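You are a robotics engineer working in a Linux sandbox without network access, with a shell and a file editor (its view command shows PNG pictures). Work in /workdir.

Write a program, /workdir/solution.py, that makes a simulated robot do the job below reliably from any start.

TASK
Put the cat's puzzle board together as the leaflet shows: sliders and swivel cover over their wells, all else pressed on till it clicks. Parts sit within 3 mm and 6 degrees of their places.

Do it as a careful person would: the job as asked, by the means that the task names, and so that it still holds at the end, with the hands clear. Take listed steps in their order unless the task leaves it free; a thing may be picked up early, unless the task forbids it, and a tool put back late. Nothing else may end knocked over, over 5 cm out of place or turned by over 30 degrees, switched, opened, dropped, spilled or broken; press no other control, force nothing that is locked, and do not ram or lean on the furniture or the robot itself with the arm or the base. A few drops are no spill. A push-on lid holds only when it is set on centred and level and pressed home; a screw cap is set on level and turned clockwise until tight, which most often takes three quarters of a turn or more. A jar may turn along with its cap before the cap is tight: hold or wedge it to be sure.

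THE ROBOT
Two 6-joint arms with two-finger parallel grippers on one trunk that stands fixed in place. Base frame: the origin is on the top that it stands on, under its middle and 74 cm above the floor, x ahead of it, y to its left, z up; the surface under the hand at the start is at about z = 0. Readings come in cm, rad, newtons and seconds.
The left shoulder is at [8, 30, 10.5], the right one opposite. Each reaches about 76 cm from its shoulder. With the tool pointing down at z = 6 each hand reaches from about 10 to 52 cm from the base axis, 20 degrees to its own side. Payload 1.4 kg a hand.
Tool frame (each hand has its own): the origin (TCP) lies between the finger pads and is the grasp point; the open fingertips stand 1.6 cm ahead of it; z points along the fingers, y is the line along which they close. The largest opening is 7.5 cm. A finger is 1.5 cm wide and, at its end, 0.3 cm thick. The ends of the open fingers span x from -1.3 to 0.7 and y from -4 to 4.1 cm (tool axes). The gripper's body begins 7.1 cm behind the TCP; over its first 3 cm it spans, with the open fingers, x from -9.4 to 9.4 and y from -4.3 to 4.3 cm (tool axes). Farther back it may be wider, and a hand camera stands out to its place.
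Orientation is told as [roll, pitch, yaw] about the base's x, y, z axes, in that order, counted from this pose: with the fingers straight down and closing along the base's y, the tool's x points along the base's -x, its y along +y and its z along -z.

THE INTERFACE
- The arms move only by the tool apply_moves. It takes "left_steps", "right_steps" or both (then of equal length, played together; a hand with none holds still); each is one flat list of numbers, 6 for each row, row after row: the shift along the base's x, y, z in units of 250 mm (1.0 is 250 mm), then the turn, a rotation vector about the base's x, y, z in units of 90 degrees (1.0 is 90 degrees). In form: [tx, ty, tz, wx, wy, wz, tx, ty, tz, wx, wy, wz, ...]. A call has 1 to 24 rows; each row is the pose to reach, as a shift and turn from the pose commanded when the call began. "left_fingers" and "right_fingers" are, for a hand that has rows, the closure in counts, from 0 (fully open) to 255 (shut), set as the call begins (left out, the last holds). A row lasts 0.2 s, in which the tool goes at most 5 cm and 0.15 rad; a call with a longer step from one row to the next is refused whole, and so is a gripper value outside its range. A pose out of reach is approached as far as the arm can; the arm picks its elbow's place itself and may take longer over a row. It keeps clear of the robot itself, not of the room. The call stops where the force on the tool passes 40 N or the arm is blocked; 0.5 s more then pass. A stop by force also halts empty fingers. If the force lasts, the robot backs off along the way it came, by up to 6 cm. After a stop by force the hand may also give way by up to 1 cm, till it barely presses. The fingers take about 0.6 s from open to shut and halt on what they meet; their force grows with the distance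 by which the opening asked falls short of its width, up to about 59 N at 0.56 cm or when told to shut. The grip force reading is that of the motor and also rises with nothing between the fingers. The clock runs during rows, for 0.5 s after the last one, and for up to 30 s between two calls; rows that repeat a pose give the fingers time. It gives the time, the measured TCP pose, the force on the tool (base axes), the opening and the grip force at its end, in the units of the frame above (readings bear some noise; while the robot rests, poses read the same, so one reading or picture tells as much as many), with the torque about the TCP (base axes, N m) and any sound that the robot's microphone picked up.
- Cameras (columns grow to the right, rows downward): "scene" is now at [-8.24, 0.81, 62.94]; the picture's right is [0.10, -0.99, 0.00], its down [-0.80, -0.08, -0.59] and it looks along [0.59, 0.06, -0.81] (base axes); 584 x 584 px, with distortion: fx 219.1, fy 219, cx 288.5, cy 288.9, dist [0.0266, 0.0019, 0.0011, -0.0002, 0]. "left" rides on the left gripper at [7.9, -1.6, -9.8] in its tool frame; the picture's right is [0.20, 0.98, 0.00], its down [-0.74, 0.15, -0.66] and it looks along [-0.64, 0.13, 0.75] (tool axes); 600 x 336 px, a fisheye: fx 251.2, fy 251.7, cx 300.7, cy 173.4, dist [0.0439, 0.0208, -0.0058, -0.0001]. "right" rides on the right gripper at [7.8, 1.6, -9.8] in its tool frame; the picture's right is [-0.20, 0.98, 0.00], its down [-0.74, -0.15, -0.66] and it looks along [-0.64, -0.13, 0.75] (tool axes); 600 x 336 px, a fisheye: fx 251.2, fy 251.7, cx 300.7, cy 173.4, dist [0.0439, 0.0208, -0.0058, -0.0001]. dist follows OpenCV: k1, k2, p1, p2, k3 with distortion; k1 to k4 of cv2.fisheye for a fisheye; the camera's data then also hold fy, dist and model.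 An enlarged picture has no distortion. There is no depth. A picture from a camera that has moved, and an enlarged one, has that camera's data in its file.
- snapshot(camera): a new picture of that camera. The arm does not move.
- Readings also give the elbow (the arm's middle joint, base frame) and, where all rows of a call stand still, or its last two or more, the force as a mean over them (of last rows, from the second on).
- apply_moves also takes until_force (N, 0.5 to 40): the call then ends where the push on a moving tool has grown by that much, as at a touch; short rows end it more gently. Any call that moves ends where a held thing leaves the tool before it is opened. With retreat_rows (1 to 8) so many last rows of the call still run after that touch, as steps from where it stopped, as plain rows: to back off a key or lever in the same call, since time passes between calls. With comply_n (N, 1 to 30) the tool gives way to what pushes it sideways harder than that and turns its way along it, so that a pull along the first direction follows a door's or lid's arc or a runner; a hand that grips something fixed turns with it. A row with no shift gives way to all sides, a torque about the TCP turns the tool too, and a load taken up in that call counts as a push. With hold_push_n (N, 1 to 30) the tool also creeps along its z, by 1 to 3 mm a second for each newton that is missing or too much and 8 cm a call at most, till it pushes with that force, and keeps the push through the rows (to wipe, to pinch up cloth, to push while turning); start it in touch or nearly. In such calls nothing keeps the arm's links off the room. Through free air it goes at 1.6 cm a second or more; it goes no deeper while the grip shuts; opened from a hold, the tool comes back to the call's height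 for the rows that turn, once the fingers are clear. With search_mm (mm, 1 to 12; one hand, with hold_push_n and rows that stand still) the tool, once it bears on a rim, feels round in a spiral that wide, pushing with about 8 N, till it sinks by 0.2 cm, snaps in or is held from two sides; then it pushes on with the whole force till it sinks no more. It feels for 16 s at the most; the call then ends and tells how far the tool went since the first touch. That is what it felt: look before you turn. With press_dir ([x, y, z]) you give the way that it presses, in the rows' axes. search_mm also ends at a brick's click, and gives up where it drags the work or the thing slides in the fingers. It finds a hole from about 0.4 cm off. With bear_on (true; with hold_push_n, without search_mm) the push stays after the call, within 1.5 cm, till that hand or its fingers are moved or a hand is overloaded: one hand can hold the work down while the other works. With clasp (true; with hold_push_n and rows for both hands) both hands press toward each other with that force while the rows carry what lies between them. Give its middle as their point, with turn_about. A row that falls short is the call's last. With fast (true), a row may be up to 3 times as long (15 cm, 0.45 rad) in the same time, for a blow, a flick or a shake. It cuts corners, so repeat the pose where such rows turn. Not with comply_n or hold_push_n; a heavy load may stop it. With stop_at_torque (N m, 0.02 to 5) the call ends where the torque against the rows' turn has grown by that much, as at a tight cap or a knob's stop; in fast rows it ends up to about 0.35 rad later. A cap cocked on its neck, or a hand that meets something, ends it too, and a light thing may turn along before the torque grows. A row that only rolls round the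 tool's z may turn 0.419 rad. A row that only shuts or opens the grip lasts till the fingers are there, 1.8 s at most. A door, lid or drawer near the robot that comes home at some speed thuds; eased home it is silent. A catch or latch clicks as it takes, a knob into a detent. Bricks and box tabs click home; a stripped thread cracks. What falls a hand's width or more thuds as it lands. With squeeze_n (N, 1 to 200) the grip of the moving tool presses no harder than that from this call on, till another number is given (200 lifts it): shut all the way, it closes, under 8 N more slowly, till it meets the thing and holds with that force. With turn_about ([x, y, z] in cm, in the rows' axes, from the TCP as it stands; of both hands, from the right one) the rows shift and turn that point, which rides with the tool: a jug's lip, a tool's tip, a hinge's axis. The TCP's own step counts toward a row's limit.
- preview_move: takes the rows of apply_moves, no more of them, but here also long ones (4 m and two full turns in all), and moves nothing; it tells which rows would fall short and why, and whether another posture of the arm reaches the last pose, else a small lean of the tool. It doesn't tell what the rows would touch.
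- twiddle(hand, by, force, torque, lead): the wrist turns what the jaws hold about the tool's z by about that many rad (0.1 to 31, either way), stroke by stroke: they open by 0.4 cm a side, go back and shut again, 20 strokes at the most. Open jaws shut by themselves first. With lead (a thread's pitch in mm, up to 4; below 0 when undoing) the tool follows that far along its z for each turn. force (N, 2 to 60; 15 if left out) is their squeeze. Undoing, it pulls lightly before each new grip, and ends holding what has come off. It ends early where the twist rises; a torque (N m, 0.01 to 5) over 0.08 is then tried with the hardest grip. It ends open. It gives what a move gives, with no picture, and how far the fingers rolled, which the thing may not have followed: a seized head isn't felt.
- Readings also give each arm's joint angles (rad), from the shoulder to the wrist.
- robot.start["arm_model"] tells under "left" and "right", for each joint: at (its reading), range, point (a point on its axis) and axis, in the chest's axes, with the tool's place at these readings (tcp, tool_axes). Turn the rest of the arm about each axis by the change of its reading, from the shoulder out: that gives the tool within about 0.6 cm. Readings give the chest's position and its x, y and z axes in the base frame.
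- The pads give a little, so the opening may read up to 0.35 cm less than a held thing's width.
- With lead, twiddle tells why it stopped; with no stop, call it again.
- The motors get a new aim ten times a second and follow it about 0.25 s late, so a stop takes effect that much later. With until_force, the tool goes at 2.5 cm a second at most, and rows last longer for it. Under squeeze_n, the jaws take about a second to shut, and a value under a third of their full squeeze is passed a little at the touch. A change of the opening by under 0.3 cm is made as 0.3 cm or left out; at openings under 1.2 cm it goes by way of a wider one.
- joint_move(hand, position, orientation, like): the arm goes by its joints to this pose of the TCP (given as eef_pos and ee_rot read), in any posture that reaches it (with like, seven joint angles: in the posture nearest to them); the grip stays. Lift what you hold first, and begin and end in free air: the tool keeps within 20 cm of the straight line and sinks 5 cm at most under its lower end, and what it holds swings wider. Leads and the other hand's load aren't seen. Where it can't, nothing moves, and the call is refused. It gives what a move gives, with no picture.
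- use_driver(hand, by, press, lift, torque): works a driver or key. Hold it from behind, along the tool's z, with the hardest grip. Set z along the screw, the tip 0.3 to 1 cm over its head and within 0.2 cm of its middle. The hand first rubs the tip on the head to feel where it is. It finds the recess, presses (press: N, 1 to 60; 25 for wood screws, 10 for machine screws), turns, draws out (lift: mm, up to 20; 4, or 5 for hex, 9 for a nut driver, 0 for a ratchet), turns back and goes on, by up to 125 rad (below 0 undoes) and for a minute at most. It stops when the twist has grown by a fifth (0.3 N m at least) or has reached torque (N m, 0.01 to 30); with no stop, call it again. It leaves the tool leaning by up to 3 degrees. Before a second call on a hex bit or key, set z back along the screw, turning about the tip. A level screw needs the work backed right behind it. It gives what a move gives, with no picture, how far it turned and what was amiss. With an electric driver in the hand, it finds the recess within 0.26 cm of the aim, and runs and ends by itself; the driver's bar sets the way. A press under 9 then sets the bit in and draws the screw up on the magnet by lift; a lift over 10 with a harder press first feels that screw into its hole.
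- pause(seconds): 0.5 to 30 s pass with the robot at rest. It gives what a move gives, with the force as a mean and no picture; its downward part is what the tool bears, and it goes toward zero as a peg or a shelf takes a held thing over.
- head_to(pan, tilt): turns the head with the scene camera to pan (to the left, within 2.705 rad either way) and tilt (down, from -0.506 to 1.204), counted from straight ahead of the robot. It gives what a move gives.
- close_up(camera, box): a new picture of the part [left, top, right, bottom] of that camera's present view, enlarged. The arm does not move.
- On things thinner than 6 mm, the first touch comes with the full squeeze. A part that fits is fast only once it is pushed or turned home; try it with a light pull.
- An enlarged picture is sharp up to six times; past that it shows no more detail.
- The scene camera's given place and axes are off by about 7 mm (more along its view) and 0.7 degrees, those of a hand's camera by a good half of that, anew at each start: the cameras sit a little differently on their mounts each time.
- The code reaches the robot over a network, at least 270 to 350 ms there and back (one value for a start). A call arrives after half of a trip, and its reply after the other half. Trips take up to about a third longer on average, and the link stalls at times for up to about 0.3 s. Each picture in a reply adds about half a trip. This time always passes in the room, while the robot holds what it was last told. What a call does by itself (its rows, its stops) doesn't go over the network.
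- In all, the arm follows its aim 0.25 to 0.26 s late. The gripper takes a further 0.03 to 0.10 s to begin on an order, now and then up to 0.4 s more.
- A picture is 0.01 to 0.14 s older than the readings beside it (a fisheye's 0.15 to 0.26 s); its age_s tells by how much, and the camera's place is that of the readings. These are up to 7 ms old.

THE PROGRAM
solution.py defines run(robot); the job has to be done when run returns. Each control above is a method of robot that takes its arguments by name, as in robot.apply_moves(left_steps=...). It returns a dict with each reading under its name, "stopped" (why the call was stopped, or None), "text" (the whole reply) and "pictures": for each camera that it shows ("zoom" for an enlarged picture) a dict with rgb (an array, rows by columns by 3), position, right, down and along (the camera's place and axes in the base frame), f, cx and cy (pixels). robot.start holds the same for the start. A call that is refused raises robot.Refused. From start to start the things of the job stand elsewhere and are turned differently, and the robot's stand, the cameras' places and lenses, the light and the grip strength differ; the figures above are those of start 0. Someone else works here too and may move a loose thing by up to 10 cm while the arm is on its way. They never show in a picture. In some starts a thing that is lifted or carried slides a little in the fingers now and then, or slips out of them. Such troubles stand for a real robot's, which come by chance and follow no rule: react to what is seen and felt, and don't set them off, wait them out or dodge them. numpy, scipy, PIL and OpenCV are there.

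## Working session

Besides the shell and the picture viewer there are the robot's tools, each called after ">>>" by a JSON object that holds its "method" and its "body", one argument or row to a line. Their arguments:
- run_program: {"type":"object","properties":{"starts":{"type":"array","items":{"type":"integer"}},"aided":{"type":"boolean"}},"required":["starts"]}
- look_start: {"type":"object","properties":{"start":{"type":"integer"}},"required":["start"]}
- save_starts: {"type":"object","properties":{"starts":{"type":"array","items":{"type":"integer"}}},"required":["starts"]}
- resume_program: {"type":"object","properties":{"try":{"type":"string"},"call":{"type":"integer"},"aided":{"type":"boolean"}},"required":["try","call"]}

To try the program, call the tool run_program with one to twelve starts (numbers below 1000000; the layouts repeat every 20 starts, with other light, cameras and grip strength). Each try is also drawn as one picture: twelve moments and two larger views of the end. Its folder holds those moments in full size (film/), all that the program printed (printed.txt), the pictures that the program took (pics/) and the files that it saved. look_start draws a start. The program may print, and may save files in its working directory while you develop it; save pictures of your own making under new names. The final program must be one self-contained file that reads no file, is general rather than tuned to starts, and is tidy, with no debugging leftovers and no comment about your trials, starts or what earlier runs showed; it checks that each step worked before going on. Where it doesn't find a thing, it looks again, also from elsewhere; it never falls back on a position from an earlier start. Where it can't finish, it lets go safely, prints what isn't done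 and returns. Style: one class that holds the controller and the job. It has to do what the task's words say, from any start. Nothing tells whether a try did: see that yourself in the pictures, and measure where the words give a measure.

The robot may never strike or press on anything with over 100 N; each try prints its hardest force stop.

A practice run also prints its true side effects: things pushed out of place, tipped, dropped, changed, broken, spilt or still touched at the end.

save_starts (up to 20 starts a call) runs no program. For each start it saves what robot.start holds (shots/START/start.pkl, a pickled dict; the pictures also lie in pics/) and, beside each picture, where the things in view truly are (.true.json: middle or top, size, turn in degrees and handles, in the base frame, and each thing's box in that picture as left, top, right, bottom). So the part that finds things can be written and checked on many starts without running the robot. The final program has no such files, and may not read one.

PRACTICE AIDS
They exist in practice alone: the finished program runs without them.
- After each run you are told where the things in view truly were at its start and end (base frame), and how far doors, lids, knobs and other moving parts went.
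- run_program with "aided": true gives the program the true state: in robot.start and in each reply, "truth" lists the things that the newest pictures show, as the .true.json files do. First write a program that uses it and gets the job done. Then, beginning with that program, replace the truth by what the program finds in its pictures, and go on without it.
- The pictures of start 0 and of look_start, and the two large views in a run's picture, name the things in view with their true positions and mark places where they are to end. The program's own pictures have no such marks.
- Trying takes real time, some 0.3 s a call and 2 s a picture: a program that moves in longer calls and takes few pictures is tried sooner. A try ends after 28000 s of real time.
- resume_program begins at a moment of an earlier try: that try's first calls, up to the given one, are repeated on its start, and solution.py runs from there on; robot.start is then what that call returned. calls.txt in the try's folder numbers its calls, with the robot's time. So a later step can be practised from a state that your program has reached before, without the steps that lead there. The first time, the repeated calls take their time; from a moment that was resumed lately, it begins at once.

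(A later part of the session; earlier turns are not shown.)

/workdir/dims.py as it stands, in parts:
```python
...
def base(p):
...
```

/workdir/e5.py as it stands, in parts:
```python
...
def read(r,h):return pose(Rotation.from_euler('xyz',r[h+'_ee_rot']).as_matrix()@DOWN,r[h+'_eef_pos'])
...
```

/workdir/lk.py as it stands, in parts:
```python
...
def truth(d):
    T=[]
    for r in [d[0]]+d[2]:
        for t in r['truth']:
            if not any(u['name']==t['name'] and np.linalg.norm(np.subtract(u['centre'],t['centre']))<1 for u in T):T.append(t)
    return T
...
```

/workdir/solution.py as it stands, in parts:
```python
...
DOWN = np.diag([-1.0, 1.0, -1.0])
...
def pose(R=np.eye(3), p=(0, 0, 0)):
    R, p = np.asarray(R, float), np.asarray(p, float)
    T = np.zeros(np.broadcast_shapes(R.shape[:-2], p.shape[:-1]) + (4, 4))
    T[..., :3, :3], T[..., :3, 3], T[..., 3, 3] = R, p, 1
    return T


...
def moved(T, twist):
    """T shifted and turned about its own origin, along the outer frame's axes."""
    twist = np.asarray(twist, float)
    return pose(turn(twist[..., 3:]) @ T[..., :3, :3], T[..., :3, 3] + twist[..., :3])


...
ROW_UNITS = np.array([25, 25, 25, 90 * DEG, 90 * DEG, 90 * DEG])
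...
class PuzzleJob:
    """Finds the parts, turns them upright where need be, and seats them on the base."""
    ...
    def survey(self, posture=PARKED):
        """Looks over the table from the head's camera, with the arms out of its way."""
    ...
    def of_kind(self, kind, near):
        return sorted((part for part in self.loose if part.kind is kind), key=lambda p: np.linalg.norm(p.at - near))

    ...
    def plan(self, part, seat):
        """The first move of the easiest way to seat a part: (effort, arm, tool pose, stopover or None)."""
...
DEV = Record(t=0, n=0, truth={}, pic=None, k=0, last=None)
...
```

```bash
        """Carries the held part to above a pose, and gives that pose as it is best turned."""
        held = arm.held
        twins = T @ held.kind.turns
        cost, _ = self.effort(arm, twins @ inv(held.T), held.kind.width + PLAY / 2, self.solids(self.loose), margin=0.05)
        if cost.min() == np.inf:
            raise RuntimeError(f"the {held.kind.name} can't be set down as it is held")
        self.travel(arm, self.joints(arm, shift(height * Z) @ twins[cost.argmin()] @ inv(held.T)))
        return twins[cost.argmin()]

    def release(self, arm):
        self.grip(arm, arm.opening + 1.2)
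        arm.held = None
        self.rise(arm, HOVER)

    def set_down(self, arm, T):
        """Sets the held part down at a stopover."""
        kind = arm.held.kind
        T = self.carry(arm, T, 3.0)
        self.check_hold(arm)
        T = nearest_twin(kind, T, self.tool(arm) @ arm.held.T)
        self.line(arm, shift(Z) @ T @ inv(arm.held.T))
        reply = self.line(arm, shift(-0.1 * Z) @ T @ inv(arm.held.T), 0.3)
        log("set down", tw(T, self.tool(arm) @ arm.held.T), reply["stopped"], reply[arm.hand + "_force"])  #D
        self.release(arm)
        self.loose.append(Record(kind=kind, T=T, at=middle_of(kind.shape, T), score=2.0, share=1.0))

    def insert(self, arm, step):
        """Lines the held part up over its seat and pushes it home."""
        kind = step.kind
        self.carry(arm, self.base @ step.seat, kind.entry + 2.5)
        for look in range(4):
            self.check_hold(arm)
            seat = self.base_seen(arm, self.hand_view(arm)) @ step.seat
            part = self.tool(arm) @ arm.held.T
            seat = nearest_twin(kind, seat, part)
            off = twist_to(part, seat)
            log("off", tw(part, seat))  #D
            if look and np.linalg.norm(off[:2]) < 0.05 and np.linalg.norm(off[3:]) < 1.0 * DEG:
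                break
            self.line(arm, shift((kind.entry + 0.35) * Z) @ seat @ inv(arm.held.T), 0.8)
        reply = self.line(arm, shift(-0.1 * Z) @ seat @ inv(arm.held.T), 0.25, until_force=10)
        log("lowered", tw(seat, self.tool(arm) @ arm.held.T), reply["stopped"], reply[arm.hand + "_force"], said(reply))  #D
        height = (self.tool(arm) @ arm.held.T - seat)[2, 3]
        if step.clicks or height > 0.2:
            options = dict(search_mm=4) if height > kind.entry - 0.35 else {}
            reply = self.send(arm, np.zeros((10, 6)), hold_push_n=28 if step.clicks else 8, press_dir=[0, 0, -1], **options)
            log("pushed", options, tw(seat, self.tool(arm) @ arm.held.T), reply["stopped"], reply[arm.hand + "_force"], said(reply))  #D
        self.release(arm)
        return self.measure(arm, kind, step.seat)

    def measure(self, arm, kind, place):
        """Where a part sits that should be at a place on the base, in the base's frame."""
        base = self.base_seen(arm, self.hand_view(arm), [(kind.shape, self.base @ place)])
        view = self.hand_view(arm, middle_of(kind.shape, base @ place), kind.shape.radius + 1.5)
        others = self.in_front(arm) + [(shape, base @ inv(self.base) @ T, 0.15) for shape, T in self.seated()]
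        found = fit(view, kind.shape, base @ place, spread(0.25, 4), others + [(BASE, shift(-0.1 * Z) @ base, 0)], count=260)
        keep(view, [(kind.shape, found.T)], others, ("measure",))  #D
        log("measure", kind.name, "m%.2f" % found.match, tw(place, inv(base) @ found.T))  #D
        if found.match < 0.5:
            raise RuntimeError(f"the {kind.name} isn't seen on its seat")
        return inv(base) @ found.T

    def slide(self, kind, T, end):
        """Pushes a part by its knob from one place on the base to another, between loosely closed fingers."""
        knobs = apply(np.array([T, end]), [kind.point])[:, 0]
        way, gape = unit((knobs[1] - knobs[0]) * [1, 1, 0]), kind.width + 0.5
        spins = np.arctan2(way[1], way[0]) + np.array([60, 75, 90, 105, 120, -60, -75, -90, -105, -120]) * DEG
        R = (about(Z, spins)[:, None] @ DOWN @ about(Y, np.arange(-40, 41, 10) * DEG)).reshape(-1, 3, 3)
        tools = pose(R, knobs[:, None] - R @ PAD)
        cost = np.array([self.effort(arm, self.base @ tools, gape + 1, self.solids(self.loose))[0].sum(0) + arm.parked
                         for arm in self.arms]) + 8 * (1 - np.abs(R[:, :, 1] @ way))
        log("slide", cost.min(1))  #D
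        if cost.min() == np.inf:
            raise RuntimeError(f"the {kind.name}'s knob is out of reach")
        hand, k = np.unravel_index(cost.argmin(), cost.shape)
        arm = self.arms[hand]
        if not arm.calibrated:
            self.calibrate(arm)
        self.travel(arm, self.joints(arm, shift(HOVER * Z) @ self.base @ tools[0, k]), gape + 1)
        base = self.base_seen(arm, self.hand_view(arm), [(kind.shape, self.base @ T)])
        self.line(arm, base @ tools[0, k])
        self.grip(arm, gape)
        slack = way * (arm.opening - kind.width) / 2 / abs(R[k, :, 1] @ way)
        for path in np.linspace(knobs[0], knobs[1], 2 + int(np.linalg.norm(knobs[1] - knobs[0]) / 4))[1:]:
            reply = self.line(arm, base @ shift(path - knobs[1] + slack) @ tools[1, k], 0.7)
            log("slid", tw(base @ shift(path - knobs[1] + slack) @ tools[1, k], self.tool(arm)), reply["stopped"], reply[arm.hand + "_force"])  #D
        self.release(arm)
        return self.measure(arm, kind, end)

    # ---- the job

    def advance(self, step):
        """Makes one move toward a step's end."""
        kind, seat = step.kind, self.base @ step.seat
        if not self.of_kind(kind, Z):
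            self.search(kind)
        part = max(self.of_kind(kind, seat[:3, 3]), key=lambda p: p.score + p.T[2, 2])
        part = self.inspect(kind, part.at)
        if part is None:
            return
        cost, arm, tool, stopover = self.plan(part, seat)
        if cost == np.inf:
            raise RuntimeError(f"there is no way to take the {kind.name}")
        if not arm.calibrated:
            self.calibrate(arm)
        self.pick(arm, part, tool)
        if stopover is not None:
            return self.set_down(arm, stopover)
        T = self.insert(arm, step)
        if T[2, 3] - step.seat[2, 3] > 0.35:
            raise RuntimeError(f"the {kind.name} didn't go home")
        for _ in range(3):
            if not step.clicks and np.linalg.norm((apply(T, [kind.point]) - apply(step.end, [kind.point]))[0, :2]) > 0.15:
                T = self.slide(kind, T, step.end)
        step.done = True

    def recover(self):
        """Frees the hands after a setback and looks at the table anew."""
        for arm in self.arms:
            if not arm.parked:
                self.rise(arm, HOVER)
            if arm.held:
                part = Record(at=self.tool(arm)[:3, 3])
                for T in (T for spot in self.free_spots(arm.held.kind, part, self.solids(self.loose))
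                          for T in self.stopovers(arm.held.kind, spot)):
                    try:
                        self.set_down(arm, T)
                        break
                    except RuntimeError:
                        continue
        self.survey()

    def run(self):
        self.survey()
        for step in self.steps:
            for _ in range(6):
                if step.done:
                    break
                try:
                    self.advance(step)
                except RuntimeError as setback:
                    log("SETBACK", setback); print("setback", setback)  #D
                    self.recover()
            if not step.done:
                print("not done:", step.kind.name)
                break
        for arm in self.arms:
            self.park(arm)


def run(robot):
    robot = dev(robot)  #D
    try:  #D
        PuzzleJob(robot).run()  #D
    except Exception:  #D
        import traceback; log(traceback.format_exc()); print(traceback.format_exc()[-600:])  #D
    return  #D
    PuzzleJob(robot).run()
E
cat > src/z_dev.py <<'E'


import pickle, time, os
np.set_printoptions(precision=2, suppress=True, linewidth=170)
DEV = Record(t=0, n=0, truth={}, pic=None, k=0, last=None)
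def log(*a):
    with open("log.txt", "a") as f: print("[%d|%.0f]" % (DEV.n, DEV.t), *a, file=f)
def tw(A, B):
    t = twist_to(A, B); return "%s mm %s deg" % ((t[:3] * 10).round(1), (t[3:] / DEG).round(1))
def said(r):
    return " | ".join(l for l in r["text"].split("\n") if not l.startswith(("left", "right", "chest", "head", "t:")))[:400]
NAMES = {'slider': 'green slider', 'stop block': 'red stop block', 'swivel cover': 'yellow swivel cover', 'pin cap': 'black pin cap', 'tunnel': 'blue tunnel', 'peg': 'purple peg', **{c + ' pot': c + ' treat pot' for c in ('teal', 'yellow', 'orange')}}
def versus(job, p):
    T = [t for t in DEV.last or [] if t["name"] == NAMES[p.kind.name]]
    if not T or "cat puzzle base" not in DEV.truth: return ""
    m = middle_of(p.kind.shape, p.T); m[:2] += np.array(DEV.truth["cat puzzle base"]["centre"][:2]) - job.base[:2, 3]
    t = min(T, key=lambda t: np.linalg.norm(m - t["centre"]))
    return "err %s true tilt %d" % ((m - t["centre"]).round(1), t["tilt"])
def slim(o):
    return [(s if s is not BASE else "BASE", T, m) for s, T, m in o]
def keep(view, items, others, more):
    DEV.k += 1
    meta = {k: v for k, v in vars(view).items() if k != "image"}
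    if more[0] == "scan": more = (*more[:2], [T for _, T in more[2]])
    with open("views.pkl", "ab") as f:
        pickle.dump(dict(n=DEV.n, pic=DEV.pic, view=meta, mean=view.image.mean((0, 1)), items=[(s.colour, s.radius, T) for s, T in items], others=slim(others), more=more), f)
def dev(robot):
    class W:
        start = robot.start; Refused = robot.Refused
        def __getattr__(self, name):
            def call(**kw):
                r = getattr(robot, name)(**kw); DEV.n += 1; DEV.t = r.get("t", DEV.t)
                for cam in r.get("pictures") or {}: DEV.pic = "%03d_%s" % (DEV.n, cam)
                if r.get("truth"):
                    DEV.last = r["truth"]; DEV.truth.update({t["name"]: t for t in r["truth"]})
                if name != "close_up" and name != "snapshot" and said(r).strip(): log("   said:", said(r))
                with open("calls.pkl", "ab") as f:
                    pickle.dump((name, kw, {k: v for k, v in r.items() if k != "pictures"}), f)
                return r
            return call
    return W()
E
cat > build.sh <<'E'
#!/bin/bash
# ./build.sh        -> development solution.py;   ./build.sh final -> final one
cd /workdir
if [ "$1" = final ]; then cat src/[a-f]_*.py | grep -v '#D$' | python3 -c "import sys,re;print(re.sub(r'\n{4,}','\n\n\n',sys.stdin.read()),end='')" > solution.py
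else cat src/[a-f]_*.py src/z_dev.py > solution.py; fi
python3 -m py_compile solution.py && wc -l solution.py
E
chmod +x build.sh; ./build.sh
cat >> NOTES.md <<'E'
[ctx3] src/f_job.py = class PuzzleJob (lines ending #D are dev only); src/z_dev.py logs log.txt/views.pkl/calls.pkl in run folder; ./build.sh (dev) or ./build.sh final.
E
```

```text
1484 solution.py
```

```bash
cd /workdir; export OMP_NUM_THREADS=1; cat > off.py <<'E'
# offline: survey on recorded pictures with a kinematic stand-in, then plans
import sys,os,glob,pickle,time
exec(open('/workdir/solution.py').read())
def data(s):return pickle.load(open(glob.glob(f'/workdir/runs/00[78]_start{s}/data.pkl')[0],'rb'))
class Fake:
    def __init__(s,d):
        s.start,s.d,s.k=d[0],d,0;s.r=dict(d[0],stopped=None)
    def apply_moves(s,**kw):
        for h in('left','right'):
            if h+'_steps' in kw:
                rows=np.reshape(kw[h+'_steps'],(-1,6))*ROW_UNITS;assert len(rows)<=24
                T=moved(pose(Rotation.from_euler('xyz',s.r[h+'_ee_rot']).as_matrix()@DOWN,s.r[h+'_eef_pos']),rows[-1])
                s.r[h+'_eef_pos']=T[:3,3];s.r[h+'_ee_rot']=Rotation.from_matrix(T[:3,:3]@DOWN).as_euler('xyz')
        return s.r
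    def snapshot(s,camera):s.k=0;return s.d[2][0]
    def close_up(s,camera,box):s.k+=1;DEV.last=s.d[2][s.k]['truth'];DEV.truth.update({t['name']:t for t in DEV.last});return s.d[2][s.k]
keep=lambda *a:0
def log(*a):print(*a)
if __name__=='__main__':
  for s in map(int,sys.argv[1:]):
    j=PuzzleJob(Fake(data(s)));t=time.time();j.survey();print('time',time.time()-t)
    for st in j.steps:
        for p in j.of_kind(st.kind,Z)[:1]:
            t=time.time();j.plan(p,j.base@st.seat);print('   %.1fs'%(time.time()-t));j.loose=[x for x in j.loose if x is not p]
        st.done=True
E
python3 off.py 0
```

```text
travel left [np.float64(0.8)] 17
travel right [np.float64(0.8)] 17
base match 0.99 None
scan 
    slider [ 21.7 -24.6   2.2] tilt 8 m0.96 sh1.00 sc1.33 err [ 0.6 -0.1  0. ] true tilt 17 
    slider [ 36.1 -15.    2.3] tilt 1 m0.90 sh1.00 sc1.56 err [ 0.2 -0.  -0. ] true tilt 0 
    tunnel [ 45.9 -30.    3.4] tilt 3 m0.69 sh0.92 sc0.96 err [ 0.4  0.  -0.1] true tilt 0 
    peg [42.4 39.6  1.8] tilt 90 m0.88 sh1.00 sc1.12 err [-0.   0.3  0.1] true tilt 94 
    peg [33.9 38.6  1.7] tilt 93 m0.77 sh1.00 sc1.02 err [ 0.   0.2 -0. ] true tilt 94 
    stop block [ 45.3 -16.1   1.9] tilt 6 m1.00 sh1.00 sc1.46 err [0.2 0.1 0. ] true tilt 0 
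    orange pot [37.6 31.6  2.5] tilt 1 m0.82 sh1.00 sc1.28 err [-0.2  0.  -0. ] true tilt 0 
    swivel cover [ 31.3 -27.8   2.4] tilt 0 m1.00 sh0.87 sc1.64 err [ 0.2 -0.1  0.1] true tilt 0
scan 
    teal pot [21.6 40.1  3. ] tilt 91 m0.79 sh1.00 sc1.06 err [-0.1  0.1  0. ] true tilt 91 
    peg [42.2 39.5  1.8] tilt 89 m0.82 sh1.00 sc1.05 err [-0.1  0.1  0.1] true tilt 94 
    peg [32.7 46.6  1.6] tilt 90 m0.78 sh1.00 sc1.05 err [-0.   0.3 -0.1] true tilt 94 
    peg [33.9 38.6  1.7] tilt 93 m0.74 sh1.00 sc0.98 err [-0.   0.2 -0. ] true tilt 94 
    orange pot [37.6 31.6  2.5] tilt 1 m0.85 sh1.00 sc1.31 err [-0.2  0.  -0. ] true tilt 0 
    yellow pot [47.8 47.5  2.4] tilt 81 m0.75 sh1.00 sc0.97 err [ 1.2  1.1 -0.5] true tilt 20 
    pin cap [ 5.9 20.8  1.2] tilt 73 m0.48 sh1.00 sc0.62 err [-17.3  53.9  -0.6] true tilt 0 
    pin cap [41.  68.6  1. ] tilt 89 m0.59 sh1.00 sc0.73 err [ 17.8 101.6  -0.8] true tilt 0 
    pin cap [18.5 42.7  1.2] tilt 78 m0.68 sh0.74 sc0.82 err [-4.7 75.7 -0.6] true tilt 0 
    pin cap [20.6 38.3  1.7] tilt 89 m0.52 sh0.62 sc0.80 err [-2.6 71.3 -0.1] true tilt 0 
    pin cap [18.  40.6  1.1] tilt 95 m0.73 sh0.69 sc0.82 err [-5.1 73.6 -0.7] true tilt 0
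scan 
    slider [ 21.7 -24.6   2.3] tilt 8 m0.95 sh1.00 sc1.33 err [ 0.6 -0.1  0.1] true tilt 17 
    slider [ 36.2 -14.9   2.3] tilt 0 m0.90 sh1.00 sc1.63 err [ 0.3 -0.  -0. ] true tilt 0 
    tunnel [ 45.8 -29.9   3.5] tilt 2 m0.72 sh1.00 sc0.99 err [ 0.3  0.1 -0. ] true tilt 0 
    stop block [ 45.3 -16.1   1.9] tilt 6 m1.00 sh1.00 sc1.45 err [0.2 0.1 0. ] true tilt 0 
    swivel cover [ 31.3 -27.8   2.4] tilt 0 m1.00 sh1.00 sc1.65 err [ 0.2 -0.1  0.1] true tilt 0 
    pin cap [ 23.5 -33.1   1.8] tilt 4 m1.00 sh1.00 sc1.52 err [ 0.3 -0.1 -0. ] true tilt 0
time 8.778800010681152
plan slider direct 1.0 best 1.0 1 pick 0.2 lean 10 None
   0.1s
plan slider direct 0.9 best 0.9 1 pick 0.1 lean 10 None
   0.1s
plan stop block direct 1.4 best 1.4 1 pick 0.1 lean 13 None
   0.0s
plan swivel cover direct 0.5 best 0.5 1 pick 0.0 lean 0 None
   0.1s
plan pin cap direct 1.0 best 1.0 1 pick 0.5 lean 4 None
   0.1s
plan tunnel direct 0.7 best 0.7 1 pick 0.1 lean 2 None
   0.0s
plan teal pot direct 3.8 best 3.8 0 pick 1.5 lean 50 None
   1.1s
plan yellow pot direct 2.9 best 2.9 0 pick 1.2 lean 46 None
   0.1s
plan orange pot direct 0.5 best 0.5 0 pick 0.0 lean 1 None
   0.1s
plan peg direct inf best 10.0 0 pick 0.6 lean 3 (array([ 20., -18.,   1.]), np.float64(-0.1))
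   1.5s
plan peg direct inf best 5.8 0 pick 1.7 lean 43 (array([17., 45.,  0.]), np.float64(1.0))
   1.4s
plan peg direct inf best 5.6 0 pick 1.4 lean 42 (array([17., 39.,  0.]), np.float64(1.0))
   1.4s
```

>>> {"method": "run_program", "body": {
  "starts": [0,6],
  "aided": true
}}

```text
start 0: the program ran to its end; ended at 489 s after 264 calls; force stops 0; side effects: none; picture: runs/009_start0/film.png
truly, at the start (base frame, cm): cat puzzle base middle [27.6, 8.8, 2.0], turned -90.0 degrees; green slider middle [36.3, -15.2, 2.3], turned 124.0 degrees; green slider middle [21.5, -24.7, 2.2], turned -24.0 degrees; yellow swivel cover middle [31.5, -28.0, 2.3], turned -90.0 degrees; teal treat pot middle [22.2, 39.8, 3.0], turned -148.0 degrees; yellow treat pot middle [47.0, 46.1, 2.9], turned -52.0 degrees; orange treat pot middle [38.2, 31.3, 2.5], turned 75.0 degrees; purple peg middle [33.1, 46.0, 1.7], turned -34.0 degrees; purple peg middle [42.8, 39.1, 1.7], turned -94.0 degrees; purple peg middle [34.3, 38.1, 1.7], turned -12.0 degrees; red stop block middle [45.5, -16.5, 1.9], turned -136.0 degrees; blue tunnel middle [45.9, -30.3, 3.5], turned 71.0 degrees; black pin cap middle [23.6, -33.3, 1.8], turned -69.0 degrees; slider board middle [34.0, -23.5, 0.4], turned -90.0 degrees; treat pot board middle [34.0, 37.5, 0.4], turned -90.0 degrees; cat puzzle leaflet middle [60.5, 13.0, 13.3], turned -95.0 degrees
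truly, at the end (base frame, cm): cat puzzle base middle [26.2, 18.1, 2.0], turned -106.0 degrees; green slider middle [23.0, 32.3, 3.3], turned -106.0 degrees; green slider middle [21.4, 26.4, 3.3], turned 164.0 degrees; yellow swivel cover middle [16.4, 9.5, 3.3], turned -106.0 degrees; teal treat pot middle [25.6, 48.7, 3.0], turned -167.0 degrees; yellow treat pot middle [51.5, 47.8, 2.9], turned -69.0 degrees; orange treat pot middle [38.8, 36.1, 2.5], turned 59.0 degrees; purple peg middle [37.7, 51.8, 1.8], turned -138.0 degrees; purple peg middle [45.2, 41.8, 1.8], turned -105.0 degrees; purple peg middle [36.9, 43.7, 1.8], turned -28.0 degrees; red stop block middle [19.9, 20.7, 3.0], turned -105.0 degrees; blue tunnel middle [45.9, -30.3, 3.5], turned 72.0 degrees; black pin cap middle [23.6, -33.3, 1.8], turned -69.0 degrees; treat pot board middle [36.5, 43.2, 0.4], turned -106.0 degrees
setback the base isn't seen where it was
setback the slider didn't go home
not done: pin cap

start 6: the program ran to its end; ended at 364 s after 195 calls; force stops 0; side effects: none; picture: runs/009_start6/film.png
truly, at the start (base frame, cm): cat puzzle base middle [34.9, 3.2, 2.0], turned -90.0 degrees; green slider middle [40.3, -27.8, 2.3], turned 180.0 degrees; green slider middle [33.9, -29.0, 2.3], turned -173.0 degrees; yellow swivel cover middle [27.6, -39.6, 2.1], turned -78.0 degrees; teal treat pot middle [36.6, 31.4, 3.0], turned 163.0 degrees; yellow treat pot middle [25.7, 32.8, 2.9], turned 5.0 degrees; orange treat pot middle [50.2, 42.0, 2.5], turned 76.0 degrees; purple peg middle [46.4, 29.9, 1.7], turned -83.0 degrees; purple peg middle [40.9, 38.3, 1.7], turned 1.0 degrees; purple peg middle [34.1, 38.0, 1.7], turned 102.0 degrees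; red stop block middle [51.3, -17.7, 1.7], turned 140.0 degrees; blue tunnel middle [37.2, -38.7, 3.1], turned 102.0 degrees; black pin cap middle [25.8, -30.6, 1.0], turned 82.0 degrees; treat pot board middle [39.0, 32.5, 0.4], turned -90.0 degrees; slider board middle [39.0, -28.5, 0.4], turned -90.0 degrees; cat puzzle leaflet middle [66.5, 1.4, 13.3], turned -87.0 degrees
truly, at the end (base frame, cm): cat puzzle base middle [34.9, 3.2, 2.0], turned -90.0 degrees; green slider middle [28.1, 9.9, 3.3], turned 180.0 degrees; green slider middle [28.1, 16.0, 3.3], turned 180.0 degrees; yellow swivel cover middle [27.7, -7.7, 3.3], turned -90.0 degrees; teal treat pot middle [36.6, 31.4, 3.0], turned 163.0 degrees; yellow treat pot middle [25.7, 32.8, 2.9], turned 5.0 degrees; orange treat pot middle [50.2, 42.0, 2.5], turned 76.0 degrees; purple peg middle [46.4, 29.9, 1.7], turned -83.0 degrees; purple peg middle [40.9, 38.3, 1.7], turned 1.0 degrees; purple peg middle [34.1, 38.0, 1.7], turned 102.0 degrees; red stop block middle [28.1, 4.0, 3.0], turned 179.0 degrees; blue tunnel middle [37.2, -38.7, 3.1], turned 102.0 degrees; black pin cap middle [25.8, -30.6, 1.0], turned 82.0 degrees
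setback the slider isn't where it was
setback the pin cap isn't where it was
not done: pin cap
```

```bash
cd /workdir; cut -c1-230 runs/009_start6/log.txt | grep -v '^    ' | sed 's/np.float64//g' | head -150
```

```text
[0|0] travel left [(0.8)] 17
[1|4] travel right [(0.8)] 17
[4|9] base match 1.00 None
[6|9] scan 
[6|9] scan 
[6|9] scan 
[6|9] travel right [(0.8)] 27
[9|25] locate right dark match 1.00 share 0.33 surprise [-2.3 -0.7 -2.1] mm [-0.3 -0.  -0.1] deg
[9|25] locate right dark match 1.00 share 0.27 surprise [-0.1 -0.   0.1] mm [-0.   0.  -0.1] deg
[9|25] locate right white match 0.62 share 0.83 surprise [  0.  -28.   -3.6] mm [-3.3  1.5 -1.9] deg
[9|25] travel right [(0.8)] 10
[11|29] locate right dark match 0.93 share 0.27 surprise [-0.  -0.   0.1] mm [ 0.1 -0.  -0. ] deg
[11|29] locate right white match 1.00 share 0.71 surprise [ 3.1 -1.8 -1.1] mm [-0.5 -0.2 -0.1] deg
[11|29] travel right [(0.8)] 17
[13|34] locate right white match 1.00 share 0.61 surprise [-1.2  1.1 -0.8] mm [-0.1  0.   0. ] deg
[13|34] errors right [-0.2  0.3 -0.6  0.2  0.2  0.4  0.7 -0.1 -0.4 -1.8  1.1  0.3 -0.2  0.7  0.2 -0.7  0.1  0.4]
[13|34] travel right [(0.8)] 10
[15|38] scan 
[15|38] plan slider direct 0.4 best 0.4 1 pick 0.2 lean 9 None
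[15|38] travel right [(0.8)] 9
[17|43] locate right green match 0.00 share 1.00 surprise [0. 0. 0.] mm [0. 0. 0.] deg
[17|43] SETBACK the slider isn't where it was
[18|46] travel right [(0.8)] 23
[22|52] base match 1.00 [ 0.1 -0.  -0. ] mm [0. 0. 0.] deg
[24|52] scan 
[24|52] scan 
[24|52] scan 
[24|52] travel right [(0.8)] 18
[26|66] scan 
[26|66] plan slider direct 0.4 best 0.4 1 pick 0.1 lean 9 None
[26|66] travel right [(0.9)] 8
[28|70] locate right green match 0.94 share 1.00 surprise [ 1.   2.9 -0.3] mm [ 0.2 -0.1  0.1] deg
[30|74] at grasp [0.2 0.  0.4] mm [ 0.1 -0.1  0.2] deg None [0.4, 0.6, 1.6]
[31|75] gripped slider 1.51
[32|77] travel right [(0.6)] 13
[34|81] locate right green match 0.80 share 0.77 surprise [0.5 1.2 0.2] mm [ 0.2 -0.4  0.1] deg
[35|81] locate right white match 0.99 share 0.78 surprise [-1.8  1.2  1.5] mm [ 0.2 -0.2  0.1] deg
[35|81] off [ -1.2  -1.3 -33.3] mm [-0.1 -0.1 -0.1] deg
[37|84] locate right green match 0.76 share 0.76 surprise [ 0.  -0.1  0. ] mm [-0.   0.2 -0.1] deg
[38|84] locate right white match 0.99 share 0.75 surprise [-0.   1.1  1.1] mm [ 0.2 -0.1  0. ] deg
[38|84] off [ 0.7  1.8 -9.6] mm [ 0.2 -0.5  0. ] deg
[40|86] locate right green match 0.80 share 0.76 surprise [-0.  0.  0.] mm [ 0. -0.  0.] deg
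[41|86] locate right white match 0.98 share 0.74 surprise [-0.9  1.4  0.7] mm [ 0.1 -0.1  0.1] deg
[41|86] off [ -1.7   0.6 -10.1] mm [-0.2  0.3  0.1] deg
[43|89] locate right green match 0.78 share 0.76 surprise [-0. -0.  0.] mm [0. 0. 0.] deg
[44|89] locate right white match 0.96 share 0.76 surprise [-0.9  1.4  0.3] mm [ 0.  -0.   0.2] deg
[44|89] off [ -1.4  -0.7 -13.7] mm [-0.1  0.2  0.1] deg
[46|94] lowered [0.1 0.4 0.9] mm [-0.1 -0.2 -0.1] deg None [0.2, 0.8, 3.0] 
[49|97] locate right white match 0.99 share 0.83 surprise [-0.4  0.1  0.4] mm [ 0.1 -0.   0.1] deg
[50|97] measure slider m0.91 [-0.4 -0.6  0.7] mm [ 1.7 -0.8 -0.5] deg
[50|97] slide [1.12 1.12]
[50|97] travel right [(0.8)] 29
[52|106] travel left [(0.8)] 22
[55|112] locate left dark match 1.00 share 0.31 surprise [ 3.5 -3.6 -6.3] mm [-0.2  0.3 -0. ] deg
[55|112] locate left dark match 1.00 share 0.28 surprise [ 0.1  0.  -0. ] mm [-0.   0.1  0. ] deg
[55|112] locate left white match 1.00 share 0.66 surprise [ -4.3 -20.4   3.8] mm [-2.3 -1.2 -0.5] deg
[55|112] travel left [(0.8)] 12
[57|116] locate left dark match 0.86 share 0.28 surprise [-0.  -0.  -0.1] mm [-0.  0.  0.] deg
[57|116] locate left white match 0.99 share 0.51 surprise [-2.   1.2 -0.8] mm [0.2 0.5 0. ] deg
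[57|116] travel left [(0.8)] 20
[59|122] locate left white match 0.99 share 0.58 surprise [-0.6 -3.6  1. ] mm [-0.6  0.  -0.3] deg
[59|122] errors left [ 1.4  0.6  0.4  0.2 -0.7  0.3  0.5  0.3  0.4  1.   0.7 -0.2  0.5  0.5 -2.2 -0.1 -0.2  0.8]
[59|122] travel left [(0.8)] 16
[61|128] locate left white match 0.97 share 0.80 surprise [-0.1 -0.6  0.2] mm [-0.1  0.1  0.1] deg
[64|134] slid [ 0.5 -0.7  0.1] mm [0.1 0.2 0.1] deg None [2.9, -2.5, -0.2]
[65|136] slid [-0.6 -0.5 -1.2] mm [-0.1 -0.   0.2] deg None [1.5, -1.1, 1.0]
[66|138] slid [-0.9  0.4  0.6] mm [-0.2 -0.2  0.1] deg None [2.5, -1.4, 1.2]
[69|141] locate left white match 1.00 share 0.85 surprise [-2.1 -0.7 -0.9] mm [ 0.1  0.1 -0.2] deg
[70|141] measure slider m0.96 [-0.3 -0.1  0.2] mm [ 0.1 -0.5 -0.5] deg
[70|141] travel left [(0.8)] 18
[71|147] travel right [(0.8)] 17
[73|152] scan 
[73|152] plan slider direct 0.4 best 0.4 1 pick 0.1 lean 8 None
[73|152] travel right [(0.9)] 8
[75|156] locate right green match 0.94 share 1.00 surprise [-0.1  1.9 -0.3] mm [-1.1 -4.  -0.3] deg
[77|160] at grasp [-0.6 -0.1 -0.6] mm [ 0.1 -0.3  0.2] deg None [0.5, -0.3, 1.4]
[78|161] gripped slider 1.51
[79|163] travel right [(-0.0), (0.8)] 23
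[82|169] locate right green match 0.79 share 0.74 surprise [0.2 1.3 1.7] mm [ 2.6  1.8 -0.2] deg
[83|169] locate right white match 0.99 share 0.72 surprise [ 0.4 -0.4 -0.2] mm [ 0.1  0.1 -0.1] deg
[83|169] off [ -1.1  -1.4 -36.1] mm [-2.7 -1.5  0.2] deg
[85|172] locate right green match 0.77 share 0.75 surprise [ 0.  -0.   0.1] mm [0.1 0.2 0.1] deg
[86|172] locate right white match 1.00 share 0.70 surprise [-0.8  0.9  0.3] mm [-0.  -0.   0.2] deg
[86|172] off [ -0.2   0.5 -11.8] mm [-0.1 -0.6  0.2] deg
[88|175] locate right green match 0.78 share 0.75 surprise [ 0.1  0.  -0. ] mm [ 0.1 -0.1 -0. ] deg
[89|175] locate right white match 0.99 share 0.69 surprise [-0.6  0.7  0.5] mm [ 0.  -0.1  0.1] deg
[89|175] off [ 0.5  0.9 -9. ] mm [-0.  -0.1 -0. ] deg
[91|178] locate right green match 0.80 share 0.75 surprise [-0.  -0.   0.1] mm [-0.   0.1  0. ] deg
[92|178] locate right white match 0.99 share 0.69 surprise [-0.5  0.7  0.2] mm [ 0.  -0.   0.1] deg
[92|178] off [ -0.5  -0.9 -12.6] mm [-0.3  0.  -0. ] deg
[94|182] lowered [-0.2 -0.2  0.8] mm [-0. -0.  0.] deg None [3.6, 3.7, 4.0] 
[97|185] locate right white match 0.98 share 0.77 surprise [-0.3 -0.2  0.2] mm [ 0.  -0.   0.1] deg
[98|185] measure slider m0.91 [-0.   0.2  0.1] mm [ 0.4 -0.1 -0.1] deg
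[98|185] slide [1.2  0.64]
[98|185] travel right [(0.8)] 9
[100|190] locate right white match 0.99 share 0.74 surprise [ 0.8 -0.7  0.3] mm [-0.1 -0.1 -0.2] deg
[103|195] slid [ 1.6 -0.6  0.2] mm [-0.2 -0.2  0.1] deg None [-2.1, -4.2, -0.4]
[104|198] slid [-0.1  1.3 -0.1] mm [-0.2 -0.   0.1] deg None [3.3, 4.4, 1.6]
[107|201] locate right white match 0.96 share 0.79 surprise [-0.9  1.3  0.8] mm [ 0.1 -0.   0.1] deg
[108|201] measure slider m0.81 [0.3 0.3 0.3] mm [-0.1  0.2 -0.4] deg
[108|201] travel right [(0.8)] 11
[110|205] scan 
[110|205] plan stop block direct 2.1 best 2.1 1 pick 0.2 lean 16 None
[110|205] travel right [(0.9)] 7
[112|208] locate right red match 0.99 share 1.00 surprise [-1.6  0.9  2.7] mm [-0.4  0.7  0.3] deg
[114|212] at grasp [0.6 1.1 1. ] mm [ 0.2 -0.   0.1] deg None [7.5, 1.4, 1.2]
[115|214] gripped stop block 4.29
[116|216] travel right [(0.3)] 13
[118|220] locate right red match 0.81 share 0.87 surprise [0.8 1.4 1.2] mm [ 1.3 -0.9 -1.5] deg
[119|220] locate right white match 0.98 share 0.39 surprise [ 0.2  1.6 -2. ] mm [0.  0.3 0.1] deg
[119|220] off [ -4.    0.4 -35.1] mm [-1.3  1.3  1.7] deg
[121|222] locate right red match 0.76 share 0.87 surprise [-0.2  0.1 -0. ] mm [-0.1  0.2  0.6] deg
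[122|222] locate right white match 0.99 share 0.36 surprise [-0.6  1.5 -1.6] mm [-0.   0.2  0.2] deg
[122|222] off [ -0.6  -0.  -12.9] mm [-0.1  0.1 -0.2] deg
[124|225] locate right red match 0.79 share 0.86 surprise [ 0.  -0.1  0.1] mm [-0.1  0.4 -0.3] deg
[125|225] locate right white match 0.96 share 0.36 surprise [-1.   1.1 -0.9] mm [-0.   0.2  0.2] deg
[125|225] off [  0.    0.4 -11.8] mm [ 0.1 -0.3  0. ] deg
[126|228] lowered [-0.8  2.   1.2] mm [ 0.3 -0.1 -0. ] deg None [0.5, -1.0, 2.9] 
[127|231] pushed {} [-2.3  1.9 -5.5] mm [1.1 0.4 0.1] deg None [-0.5, -10.2, 27.9] 
[130|235] locate right white match 0.99 share 0.40 surprise [-0.6  1.3 -0.4] mm [0.  0.1 0.1] deg
[131|235] measure stop block m0.88 [-1.7 -0.1  0.3] mm [-0.1 -0.3 -0.6] deg
[131|235] travel right [(0.2)] 18
[133|240] scan 
[133|240] plan swivel cover direct 0.1 best 0.1 1 pick 0.1 lean 10 None
[133|240] travel right [(0.8)] 9
[135|244] locate right yellow match 0.99 share 1.00 surprise [-0.3  0.1 -0.8] mm [-0.   0.   0.2] deg
[137|248] at grasp [1.2 0.2 0.5] mm [ 0.1 -0.3 -0. ] deg None [-0.9, 0.0, 1.9]
[138|250] gripped swivel cover 1.48
[139|252] travel right [(-0.3), (0.8)] 23
[142|258] locate right yellow match 0.92 share 0.81 surprise [ 0.3  0.1 -0.1] mm [0.1 0.1 0.1] deg
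[143|258] locate right white match 0.95 share 0.55 surprise [-1.8 -0.7 -0.6] mm [-0.2  0.2  0.1] deg
[143|258] off [ -0.3  -0.1 -46.3] mm [0.1 0.1 0.4] deg
[145|261] locate right yellow match 0.84 share 0.81 surprise [-0.   0.1 -0. ] mm [0. 0. 0.] deg
[146|261] locate right white match 0.95 share 0.51 surprise [-1.8 -0.3 -0.6] mm [-0.2  0.2  0.1] deg
[146|261] off [ -0.5  -0.9 -25.3] mm [0.  0.1 0.3] deg
[148|263] locate right yellow match 0.83 share 0.81 surprise [-0.  0. -0.] mm [-0.   0.  -0.1] deg
[149|263] locate right white match 0.96 share 0.49 surprise [-1.6 -1.  -0.2] mm [-0.1  0.2 -0. ] deg
[149|263] off [  0.2  -0.3 -24.8] mm [ 0.2 -0.3 -0.1] deg
[150|268]    said: stopped in row 12 (right hand): the force on the tool changed by as much as was asked; the commanded pose now lies on the row's line, as far along as the tool got
[150|268] lowered [ 1.4 -0.6 -0.3] mm [ 0.3 -0.1  0.2] deg stopped in row 12 (right hand): the force on the tool changed by as much as was asked; the commanded pose now lies on the row's line, as far along as the tool got [1.3, 2.
[153|271] locate right white match 0.94 share 0.55 surprise [-0.2 -1.6 -0.7] mm [-0.1  0.2 -0.1] deg
[154|271] measure swivel cover m0.75 [-0.4  0.2  0.1] mm [0.  0.  0.3] deg
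[154|271] travel right [(0.8)] 9
[156|275] scan
[157|275] scan 
[157|275] travel right [(0.8)] 16
[160|281] base match 1.00 [ 0.1 -0.  -0. ] mm [0. 0. 0.] deg
[162|281] scan 
[162|281] scan 
[162|281] scan 
```

```bash
cd /workdir; cat > lg <<'E'
#!/bin/bash
# ./lg run from to  -> log lines of calls from..to, without routine lines
awk -v a=${2:-0} -v b=${3:-9999} '/^\[/{split(substr($1,2),p,"|");n=p[1]+0} n>=a&&n<=b' runs/$1/log.txt | sed 's/np.float64//g; s/; the commanded pose now lies[^[]*//; s/the force on the tool changed by as much as was asked/touch/; s/  */ /g; s/\[ /[/g' | grep -v ' travel \|\] scan $' | cut -c1-${W:-170}
E
chmod +x lg; ./lg 009_start6 154 200 | grep -v 'peg\|pot\|tunnel'; ./lg 009_start6 14 17;  echo; ./lg 009_start0 14 140 | grep -v 'white match [01].[9,0]\|green match 0.[789]\|peg\|pot\|tunnel\|^ pin\|^ sw\|^ stop'; python3 - <<'E'
import pickle
f=open('runs/009_start6/calls.pkl','rb');C=[]
try:
    while 1:C.append(pickle.load(f))
except EOFError:pass
print(C[126][2]['text']);print(C[126][2].keys())
E
```

```text
[154|271] measure swivel cover m0.75 [-0.4 0.2 0.1] mm [0. 0. 0.3] deg
[156|275] scan
[160|281] base match 1.00 [0.1 -0. -0. ] mm [0. 0. 0.] deg
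 pin cap [68.3 27.9 1.1] tilt 100 m0.60 sh0.55 sc0.85 err [41.9 57.5 0.1] true tilt 90
 pin cap [23.5 35.8 1. ] tilt 4 m0.41 sh0.80 sc0.74 err [-2.8 65.4 0. ] true tilt 90 
 pin cap [69.7 29. 1. ] tilt 89 m0.72 sh0.57 sc0.89 err [43.4 58.6 0. ] true tilt 90 
 pin cap [48.9 45.4 1.1] tilt 86 m0.81 sh0.68 sc1.04 err [22.5 75. 0.1] true tilt 90 
 pin cap [66.5 27.4 1.2] tilt 78 m0.66 sh0.60 sc0.72 err [40.1 57. 0.2] true tilt 90
 pin cap [12.8 -33.9 1.2] tilt 15 m0.53 sh0.60 sc0.82 err [-13.6 -4.3 0.2] true tilt 90 
 pin cap [26.7 -29.5 1.1] tilt 88 m0.82 sh1.00 sc1.01 err [0.4 0.1 0.1] true tilt 90
[164|293] scan
 pin cap [34.7 -39.1 1. ] tilt 91 m0.70 sh0.53 sc0.91 err [8.3 -9.5 -0. ] true tilt 90
[171|303] base match 1.00 [0. 0. -0.1] mm [0. 0. 0.] deg
 pin cap [69.9 28.9 1. ] tilt 96 m0.60 sh0.73 sc0.78 err [43.5 58.5 0. ] true tilt 90 
 pin cap [66.5 27.4 1.1] tilt 10 m0.53 sh0.65 sc0.77 err [40.1 57. 0.1] true tilt 90
 pin cap [69.4 28.7 1.1] tilt 82 m0.53 sh0.85 sc0.75 err [43.1 58.3 0.1] true tilt 90 
 pin cap [23.3 35.8 1.1] tilt 11 m0.42 sh0.94 sc0.73 err [-3. 65.4 0.1] true tilt 90 
 pin cap [48.6 45. 1. ] tilt 88 m0.82 sh0.62 sc0.98 err [22.3 74.6 0. ] true tilt 90 
 pin cap [66.4 27.2 1. ] tilt 101 m0.51 sh0.65 sc0.82 err [40.1 56.8 -0. ] true tilt 90
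 pin cap [12.8 -33.7 1.1] tilt 86 m0.49 sh0.70 sc0.77 err [-13.6 -4.1 0.1] true tilt 90 
 pin cap [26.7 -29.5 1.1] tilt 87 m0.76 sh1.00 sc0.96 err [0.4 0.1 0.1] true tilt 90
[175|316] scan
[179|321] base match 1.00 [-0. -0. -0.1] mm [0. 0. -0.] deg
 pin cap [69.7 28.9 1.2] tilt 79 m0.66 sh0.68 sc0.80 err [43.3 58.5 0.2] true tilt 90 
 pin cap [66.1 27. 1. ] tilt 110 m0.79 sh0.57 sc0.89 err [39.8 56.6 0. ] true tilt 90
 pin cap [23.3 35.9 1. ] tilt 94 m0.48 sh0.91 sc0.74 err [-3. 65.4 0. ] true tilt 90 
 pin cap [67.8 28.1 1. ] tilt 91 m0.68 sh0.65 sc0.93 err [41.5 57.7 0. ] true tilt 90 
 pin cap [48.6 45.2 1.1] tilt 86 m0.90 sh0.51 sc1.00 err [22.3 74.8 0.1] true tilt 90
 pin cap [12.8 -33.6 1. ] tilt 88 m0.46 sh0.70 sc0.76 err [-13.6 -4. 0. ] true tilt 90 
 pin cap [26.7 -29.5 1.1] tilt 87 m0.80 sh1.00 sc0.99 err [0.3 0.1 0.1] true tilt 90
 pin cap [26.5 -32.1 1.2] tilt 110 m0.53 sh1.00 sc0.69 err [0.1 -2.5 0.2] true tilt 90 
 pin cap [26.4 -26.4 1. ] tilt 90 m0.38 sh1.00 sc0.63 err [0.1 3.2 0. ] true tilt 90 
 pin cap [26.6 -29.5 1.1] tilt 14 m0.24 sh1.00 sc0.62 err [0.2 0.1 0.1] true tilt 90
[183|333] plan pin cap direct inf best 7.3 1 pick 0.7 lean 20 (array([32., -27., 2.]), (0.0))
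[185|338] locate right black match 0.04 share 1.00 surprise [-0.2 -0. -0.1] mm [-0. -0. 0.] deg
[185|338] SETBACK the pin cap isn't where it was
[189|345] base match 1.00 [0. -0. -0.1] mm [0. 0. 0.] deg
 pin cap [69.5 28.7 1.1] tilt 82 m0.60 sh0.68 sc0.77 err [43.1 58.3 0.1] true tilt 90
 pin cap [23.6 35.9 1.1] tilt 11 m0.37 sh0.74 sc0.76 err [-2.8 65.5 0.1] true tilt 90 
 pin cap [67.7 28.3 1. ] tilt 175 m0.58 sh0.73 sc0.84 err [41.4 57.9 0. ] true tilt 90 
 pin cap [48.9 45.4 1. ] tilt 88 m0.82 sh0.67 sc0.99 err [22.5 75. 0. ] true tilt 90
 pin cap [12.8 -33.9 1.2] tilt 15 m0.51 sh0.61 sc0.81 err [-13.6 -4.3 0.2] true tilt 90 
 pin cap [26.9 -29.6 1.2] tilt 20 m0.94 sh1.00 sc1.29 err [0.5 -0. 0.2] true tilt 90
 pin cap [26.3 -26.6 1.1] tilt 94 m0.42 sh1.00 sc0.70 err [-0.1 3. 0.1] true tilt 90 
 pin cap [26.6 -32.4 0.8] tilt 110 m0.50 sh1.00 sc0.67 err [0.3 -2.8 -0.2] true tilt 90
 slider [41.3 -26.6 1.9] tilt 2 m0.91 sh1.00 sc1.47 err [0.4 0.2 -0.4] true tilt 0 
 slider [34.9 -28. 2. ] tilt 1 m0.92 sh1.00 sc1.52 err [0.4 0. -0.3] true tilt 0 
 tunnel [38.3 -37.7 2.7] tilt 9 m0.92 sh0.51 sc1.14 err [0.6 0. -0.4] true tilt 9 
 pin cap [38.4 -30. 1.9] tilt 106 m0.41 sh1.00 sc0.59 err [12.1 -0.5 0.9] true tilt 90
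[15|38] plan slider direct 0.4 best 0.4 1 pick 0.2 lean 9 None
[17|43] locate right green match 0.00 share 1.00 surprise [0. 0. 0.] mm [0. 0. 0.] deg
[17|43] SETBACK the slider isn't where it was

 slider [36.2 -14.7 2.2] tilt 1 m0.81 sh1.00 sc1.33 err [0.3 0.2 -0.1] true tilt 0 
[15|38] plan slider direct 0.4 best 0.4 1 pick 0.1 lean 10 None
[19|45] at grasp [0. 0.3 0.2] mm [-0.1 -0. -0.1] deg None [0.0, 0.4, 1.9]
[20|46] gripped slider 1.48
[23|52] locate right green match 0.58 share 0.74 surprise [-0.5 -0. 0.8] mm [-2.3 3.5 1.5] deg
[24|52] off [0.4 0.3 -34.5] mm [2. -3.2 -0.9] deg
[26|54] locate right green match 0.53 share 0.75 surprise [0.9 0.4 -0.4] mm [2.6 -1.2 -0.5] deg
[26|54] locate right green match 0.67 share 0.74 surprise [3.9 1.7 -3.7] mm [3.1 -4. -1.4] deg
[27|54] off [-4.7 0.4 -5.9] mm [-2.8 3.5 1.3] deg
[29|57] locate right green match 0.67 share 0.74 surprise [0.6 0.1 -0.7] mm [-1.1 0.4 0.1] deg
[30|57] off [-0.2 -1.8 -11.8] mm [1. 0.1 -0.2] deg
[32|60] locate right green match 0.66 share 0.75 surprise [0.7 0.1 -0.5] mm [-0.2 -0.7 0. ] deg
[33|60] off [-0.3 0.6 -10.2] mm [0.5 0.8 -0.2] deg
[35|64] lowered [-0.3 0.5 0.6] mm [0. 0.2 0.1] deg None [1.2, 1.9, 3.3] 
[39|68] measure slider m0.85 [-2.7 -3.6 2.1] mm [-7.5 0.5 1.9] deg
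[39|68] slide [1.07 1.61]
[43|82] locate left dark match 1.00 share 0.28 surprise [3.7 -2.2 -2.4] mm [-0.2 0.1 -0.1] deg
[43|82] locate left dark match 1.00 share 0.30 surprise [0.1 0. -0.1] mm [-0. 0. -0.] deg
[45|86] locate left dark match 0.90 share 0.30 surprise [0. 0. -0.3] mm [0. 0. 0.1] deg
[47|93] errors left [-0.3 0.3 0.2 -0. -1.3 0.3 0.5 0.5 0.2 0.4 -0.3 1.8 -0.1 -0.3 -1.3 0.4 0.6 0.2]
[52|104] slid [6.8 -25.5 1.1] mm [-6.6 -0.6 1.9] deg None [1.6, -10.2, 3.3]
[53|106] slid [6.2 -21.6 1.1] mm [-6.6 -0.6 1.8] deg None [-1.6, -13.3, 8.7]
[54|109] slid [-2.5 -19.5 -1.6] mm [-6.2 0.7 2.8] deg None [0.3, -22.5, 21.1]
[57|112] SETBACK the base isn't seen where it was
[61|119] base match 0.96 [-14.4 92.2 0. ] mm [0. 0. -15.5] deg
 slider [20.7 24.1 4.1] tilt 0 m0.88 sh1.00 sc1.38 err [0.1 0.2 -0.1] true tilt 0 
 slider [20.6 24.1 4.1] tilt 1 m0.92 sh1.00 sc1.42 err [0. 0.2 -0.1] true tilt 0 
 slider [21.7 -24.4 2.3] tilt 6 m0.92 sh1.00 sc1.37 err [0.7 0.1 0.1] true tilt 17 
 slider [20.7 23.9 4.2] tilt 3 m0.98 sh1.00 sc1.37 err [0. 0. -0.] true tilt 0 
[65|135] plan slider direct 0.3 best 0.3 0 pick 0.0 lean 3 None
[69|142] at grasp [1.2 -0.4 0.7] mm [0. -0. -0.2] deg None [-0.5, 0.2, 1.6]
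[70|144] gripped slider 1.48
[74|148] off [-1.9 -2.9 -33.7] mm [0.4 2.4 -0.1] deg
[77|150] off [0.2 1. -12.7] mm [1. 0.1 0.3] deg
[80|153] off [0.6 0.8 -10.7] mm [-1. 0.3 -0.2] deg
[83|155] off [-0.9 0.7 -11. ] mm [0.1 -0.5 -0.1] deg
[85|159] lowered [-0. 0.3 0.6] mm [-0.1 -0.1 -0.4] deg None [2.2, 0.3, 4.4] 
[89|162] measure slider m0.82 [-0.6 -0.4 0.7] mm [-0.4 -0.3 0.1] deg
[89|162] slide [0.16 inf]
[94|171] slid [0.5 -0.7 -0.6] mm [-0.2 0.2 0.2] deg None [-0.8, -1.0, -0.1]
[95|174] slid [0.6 -1.4 0.2] mm [-0. -0.1 -0.1] deg None [-0.1, 0.1, 0.8]
[96|176] slid [-0.6 1.3 0.2] mm [-0.4 -0.2 -0.1] deg None [-2.6, -0.6, 0.2]
[100|179] measure slider m0.77 [-1.4 0.7 0.1] mm [0.8 -0.5 -0.1] deg
[100|179] slide [0.06 inf]
[105|187] slid [1. 0.3 0.2] mm [-0.1 -0.3 -0.2] deg None [0.8, 0.2, -3.6]
[109|190] measure slider m0.85 [-0.7 1.3 -0.5] mm [2.5 -1. 0. ] deg
 slider [21.3 -24.4 2.1] tilt 16 m0.94 sh1.00 sc1.38 err [0.3 0.1 -0.1] true tilt 17 
[112|201] plan slider direct 1.0 best 1.0 1 pick 0.0 lean 5 None
[116|208] at grasp [0.2 -0.4 0.6] mm [-0.1 0. -0.4] deg None [-0.5, 1.5, 1.3]
[117|209] gripped slider 1.48
[122|219] off [1.4 0.1 -34.8] mm [-0.6 -0.9 0.3] deg
[125|221] off [-0.4 1.5 -11.2] mm [0.4 0.4 0.1] deg
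[128|224] off [0.1 -0.1 -10.4] mm [1.1 2. 0.1] deg
[131|226] off [0.6 -0.3 -10.7] mm [-1.2 -2.5 -0.5] deg
[133|230] said: stopped in row 3 (right hand): touch
[133|230] lowered [-0.4 1.5 9.2] mm [-0.2 0.3 -0. ] deg stopped in row 3 (right hand): touch[0.5, -2.1, -0.8] stopped in row 3 (right hand): the force on the tool changed
[134|248] said: the right tool went since the first touch: [0.11, -0.06, -0.03]
[134|248] pushed {'search_mm': 4} [4. 0.7 3.9] mm [-0. -2.2 0.4] deg None [-2.8, -9.1, 5.0] the right tool went since the first touch: [0.11, -0.06, -0.03]
[138|251] measure slider m0.97 [-0.4 3.6 3.8] mm [8.4 -0.2 0.7] deg
[138|251] SETBACK the slider didn't go home
t: 231.4
left_eef_pos: [0.05, 56.03, 17.96]
left_ee_rot: [0.003, -0.122, 1.798]
left_force: [-0.5, 0.2, 0.2]
left_mean force: [-0.06, 0.18, -0.02]
left_moment: [0.01, 0.0, -0.01]
left_gripper_width: 7.49
left_grasp_force: 0.0
left_joint angles: [-1.792, 0.059, 0.0, 1.532, 1.428, 1.576, 0.005]
left_elbow: [5.19, 33.49, 36.9]
right_eef_pos: [28.59, 3.07, 2.96]
right_ee_rot: [0.047, -0.562, 1.533]
right_force: [-0.5, -10.2, 27.9]
right_mean force: [-0.47, -9.01, 25.04]
right_moment: [-0.03, 0.13, 0.25]
right_gripper_width: 4.29
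right_grasp_force: 55.0
right_joint angles: [0.878, 0.302, 0.0, 1.901, 0.504, 1.201, -0.586]
right_elbow: [12.31, -22.42, 35.7]
right joints allow a turn about the tool's z of: [2.793, -1.396]
chest position: [0.0, -0.01, 10.5]
chest axes: [[1.0, 0.0, 0.0003], [0.0, 1.0, 0.0], [-0.0003, 0.0, 1.0]]
head pan, tilt: [-0.073, 0.967]
dict_keys(['stopped', 'text', 't', 'left_eef_pos', 'left_ee_rot', 'left_force', 'left_mean force', 'left_moment', 'left_gripper_width', 'left_grasp_force', 'left_joint angles', 'left_elbow', 'right_eef_pos', 'right_ee_rot', 'right_force', 'right_mean force', 'right_moment', 'right_gripper_width', 'right_grasp_force', 'right_joint angles', 'right_elbow', "right joints allow a turn about the tool's z of", 'chest position', 'chest axes', 'head pan, tilt', 'truth'])
```

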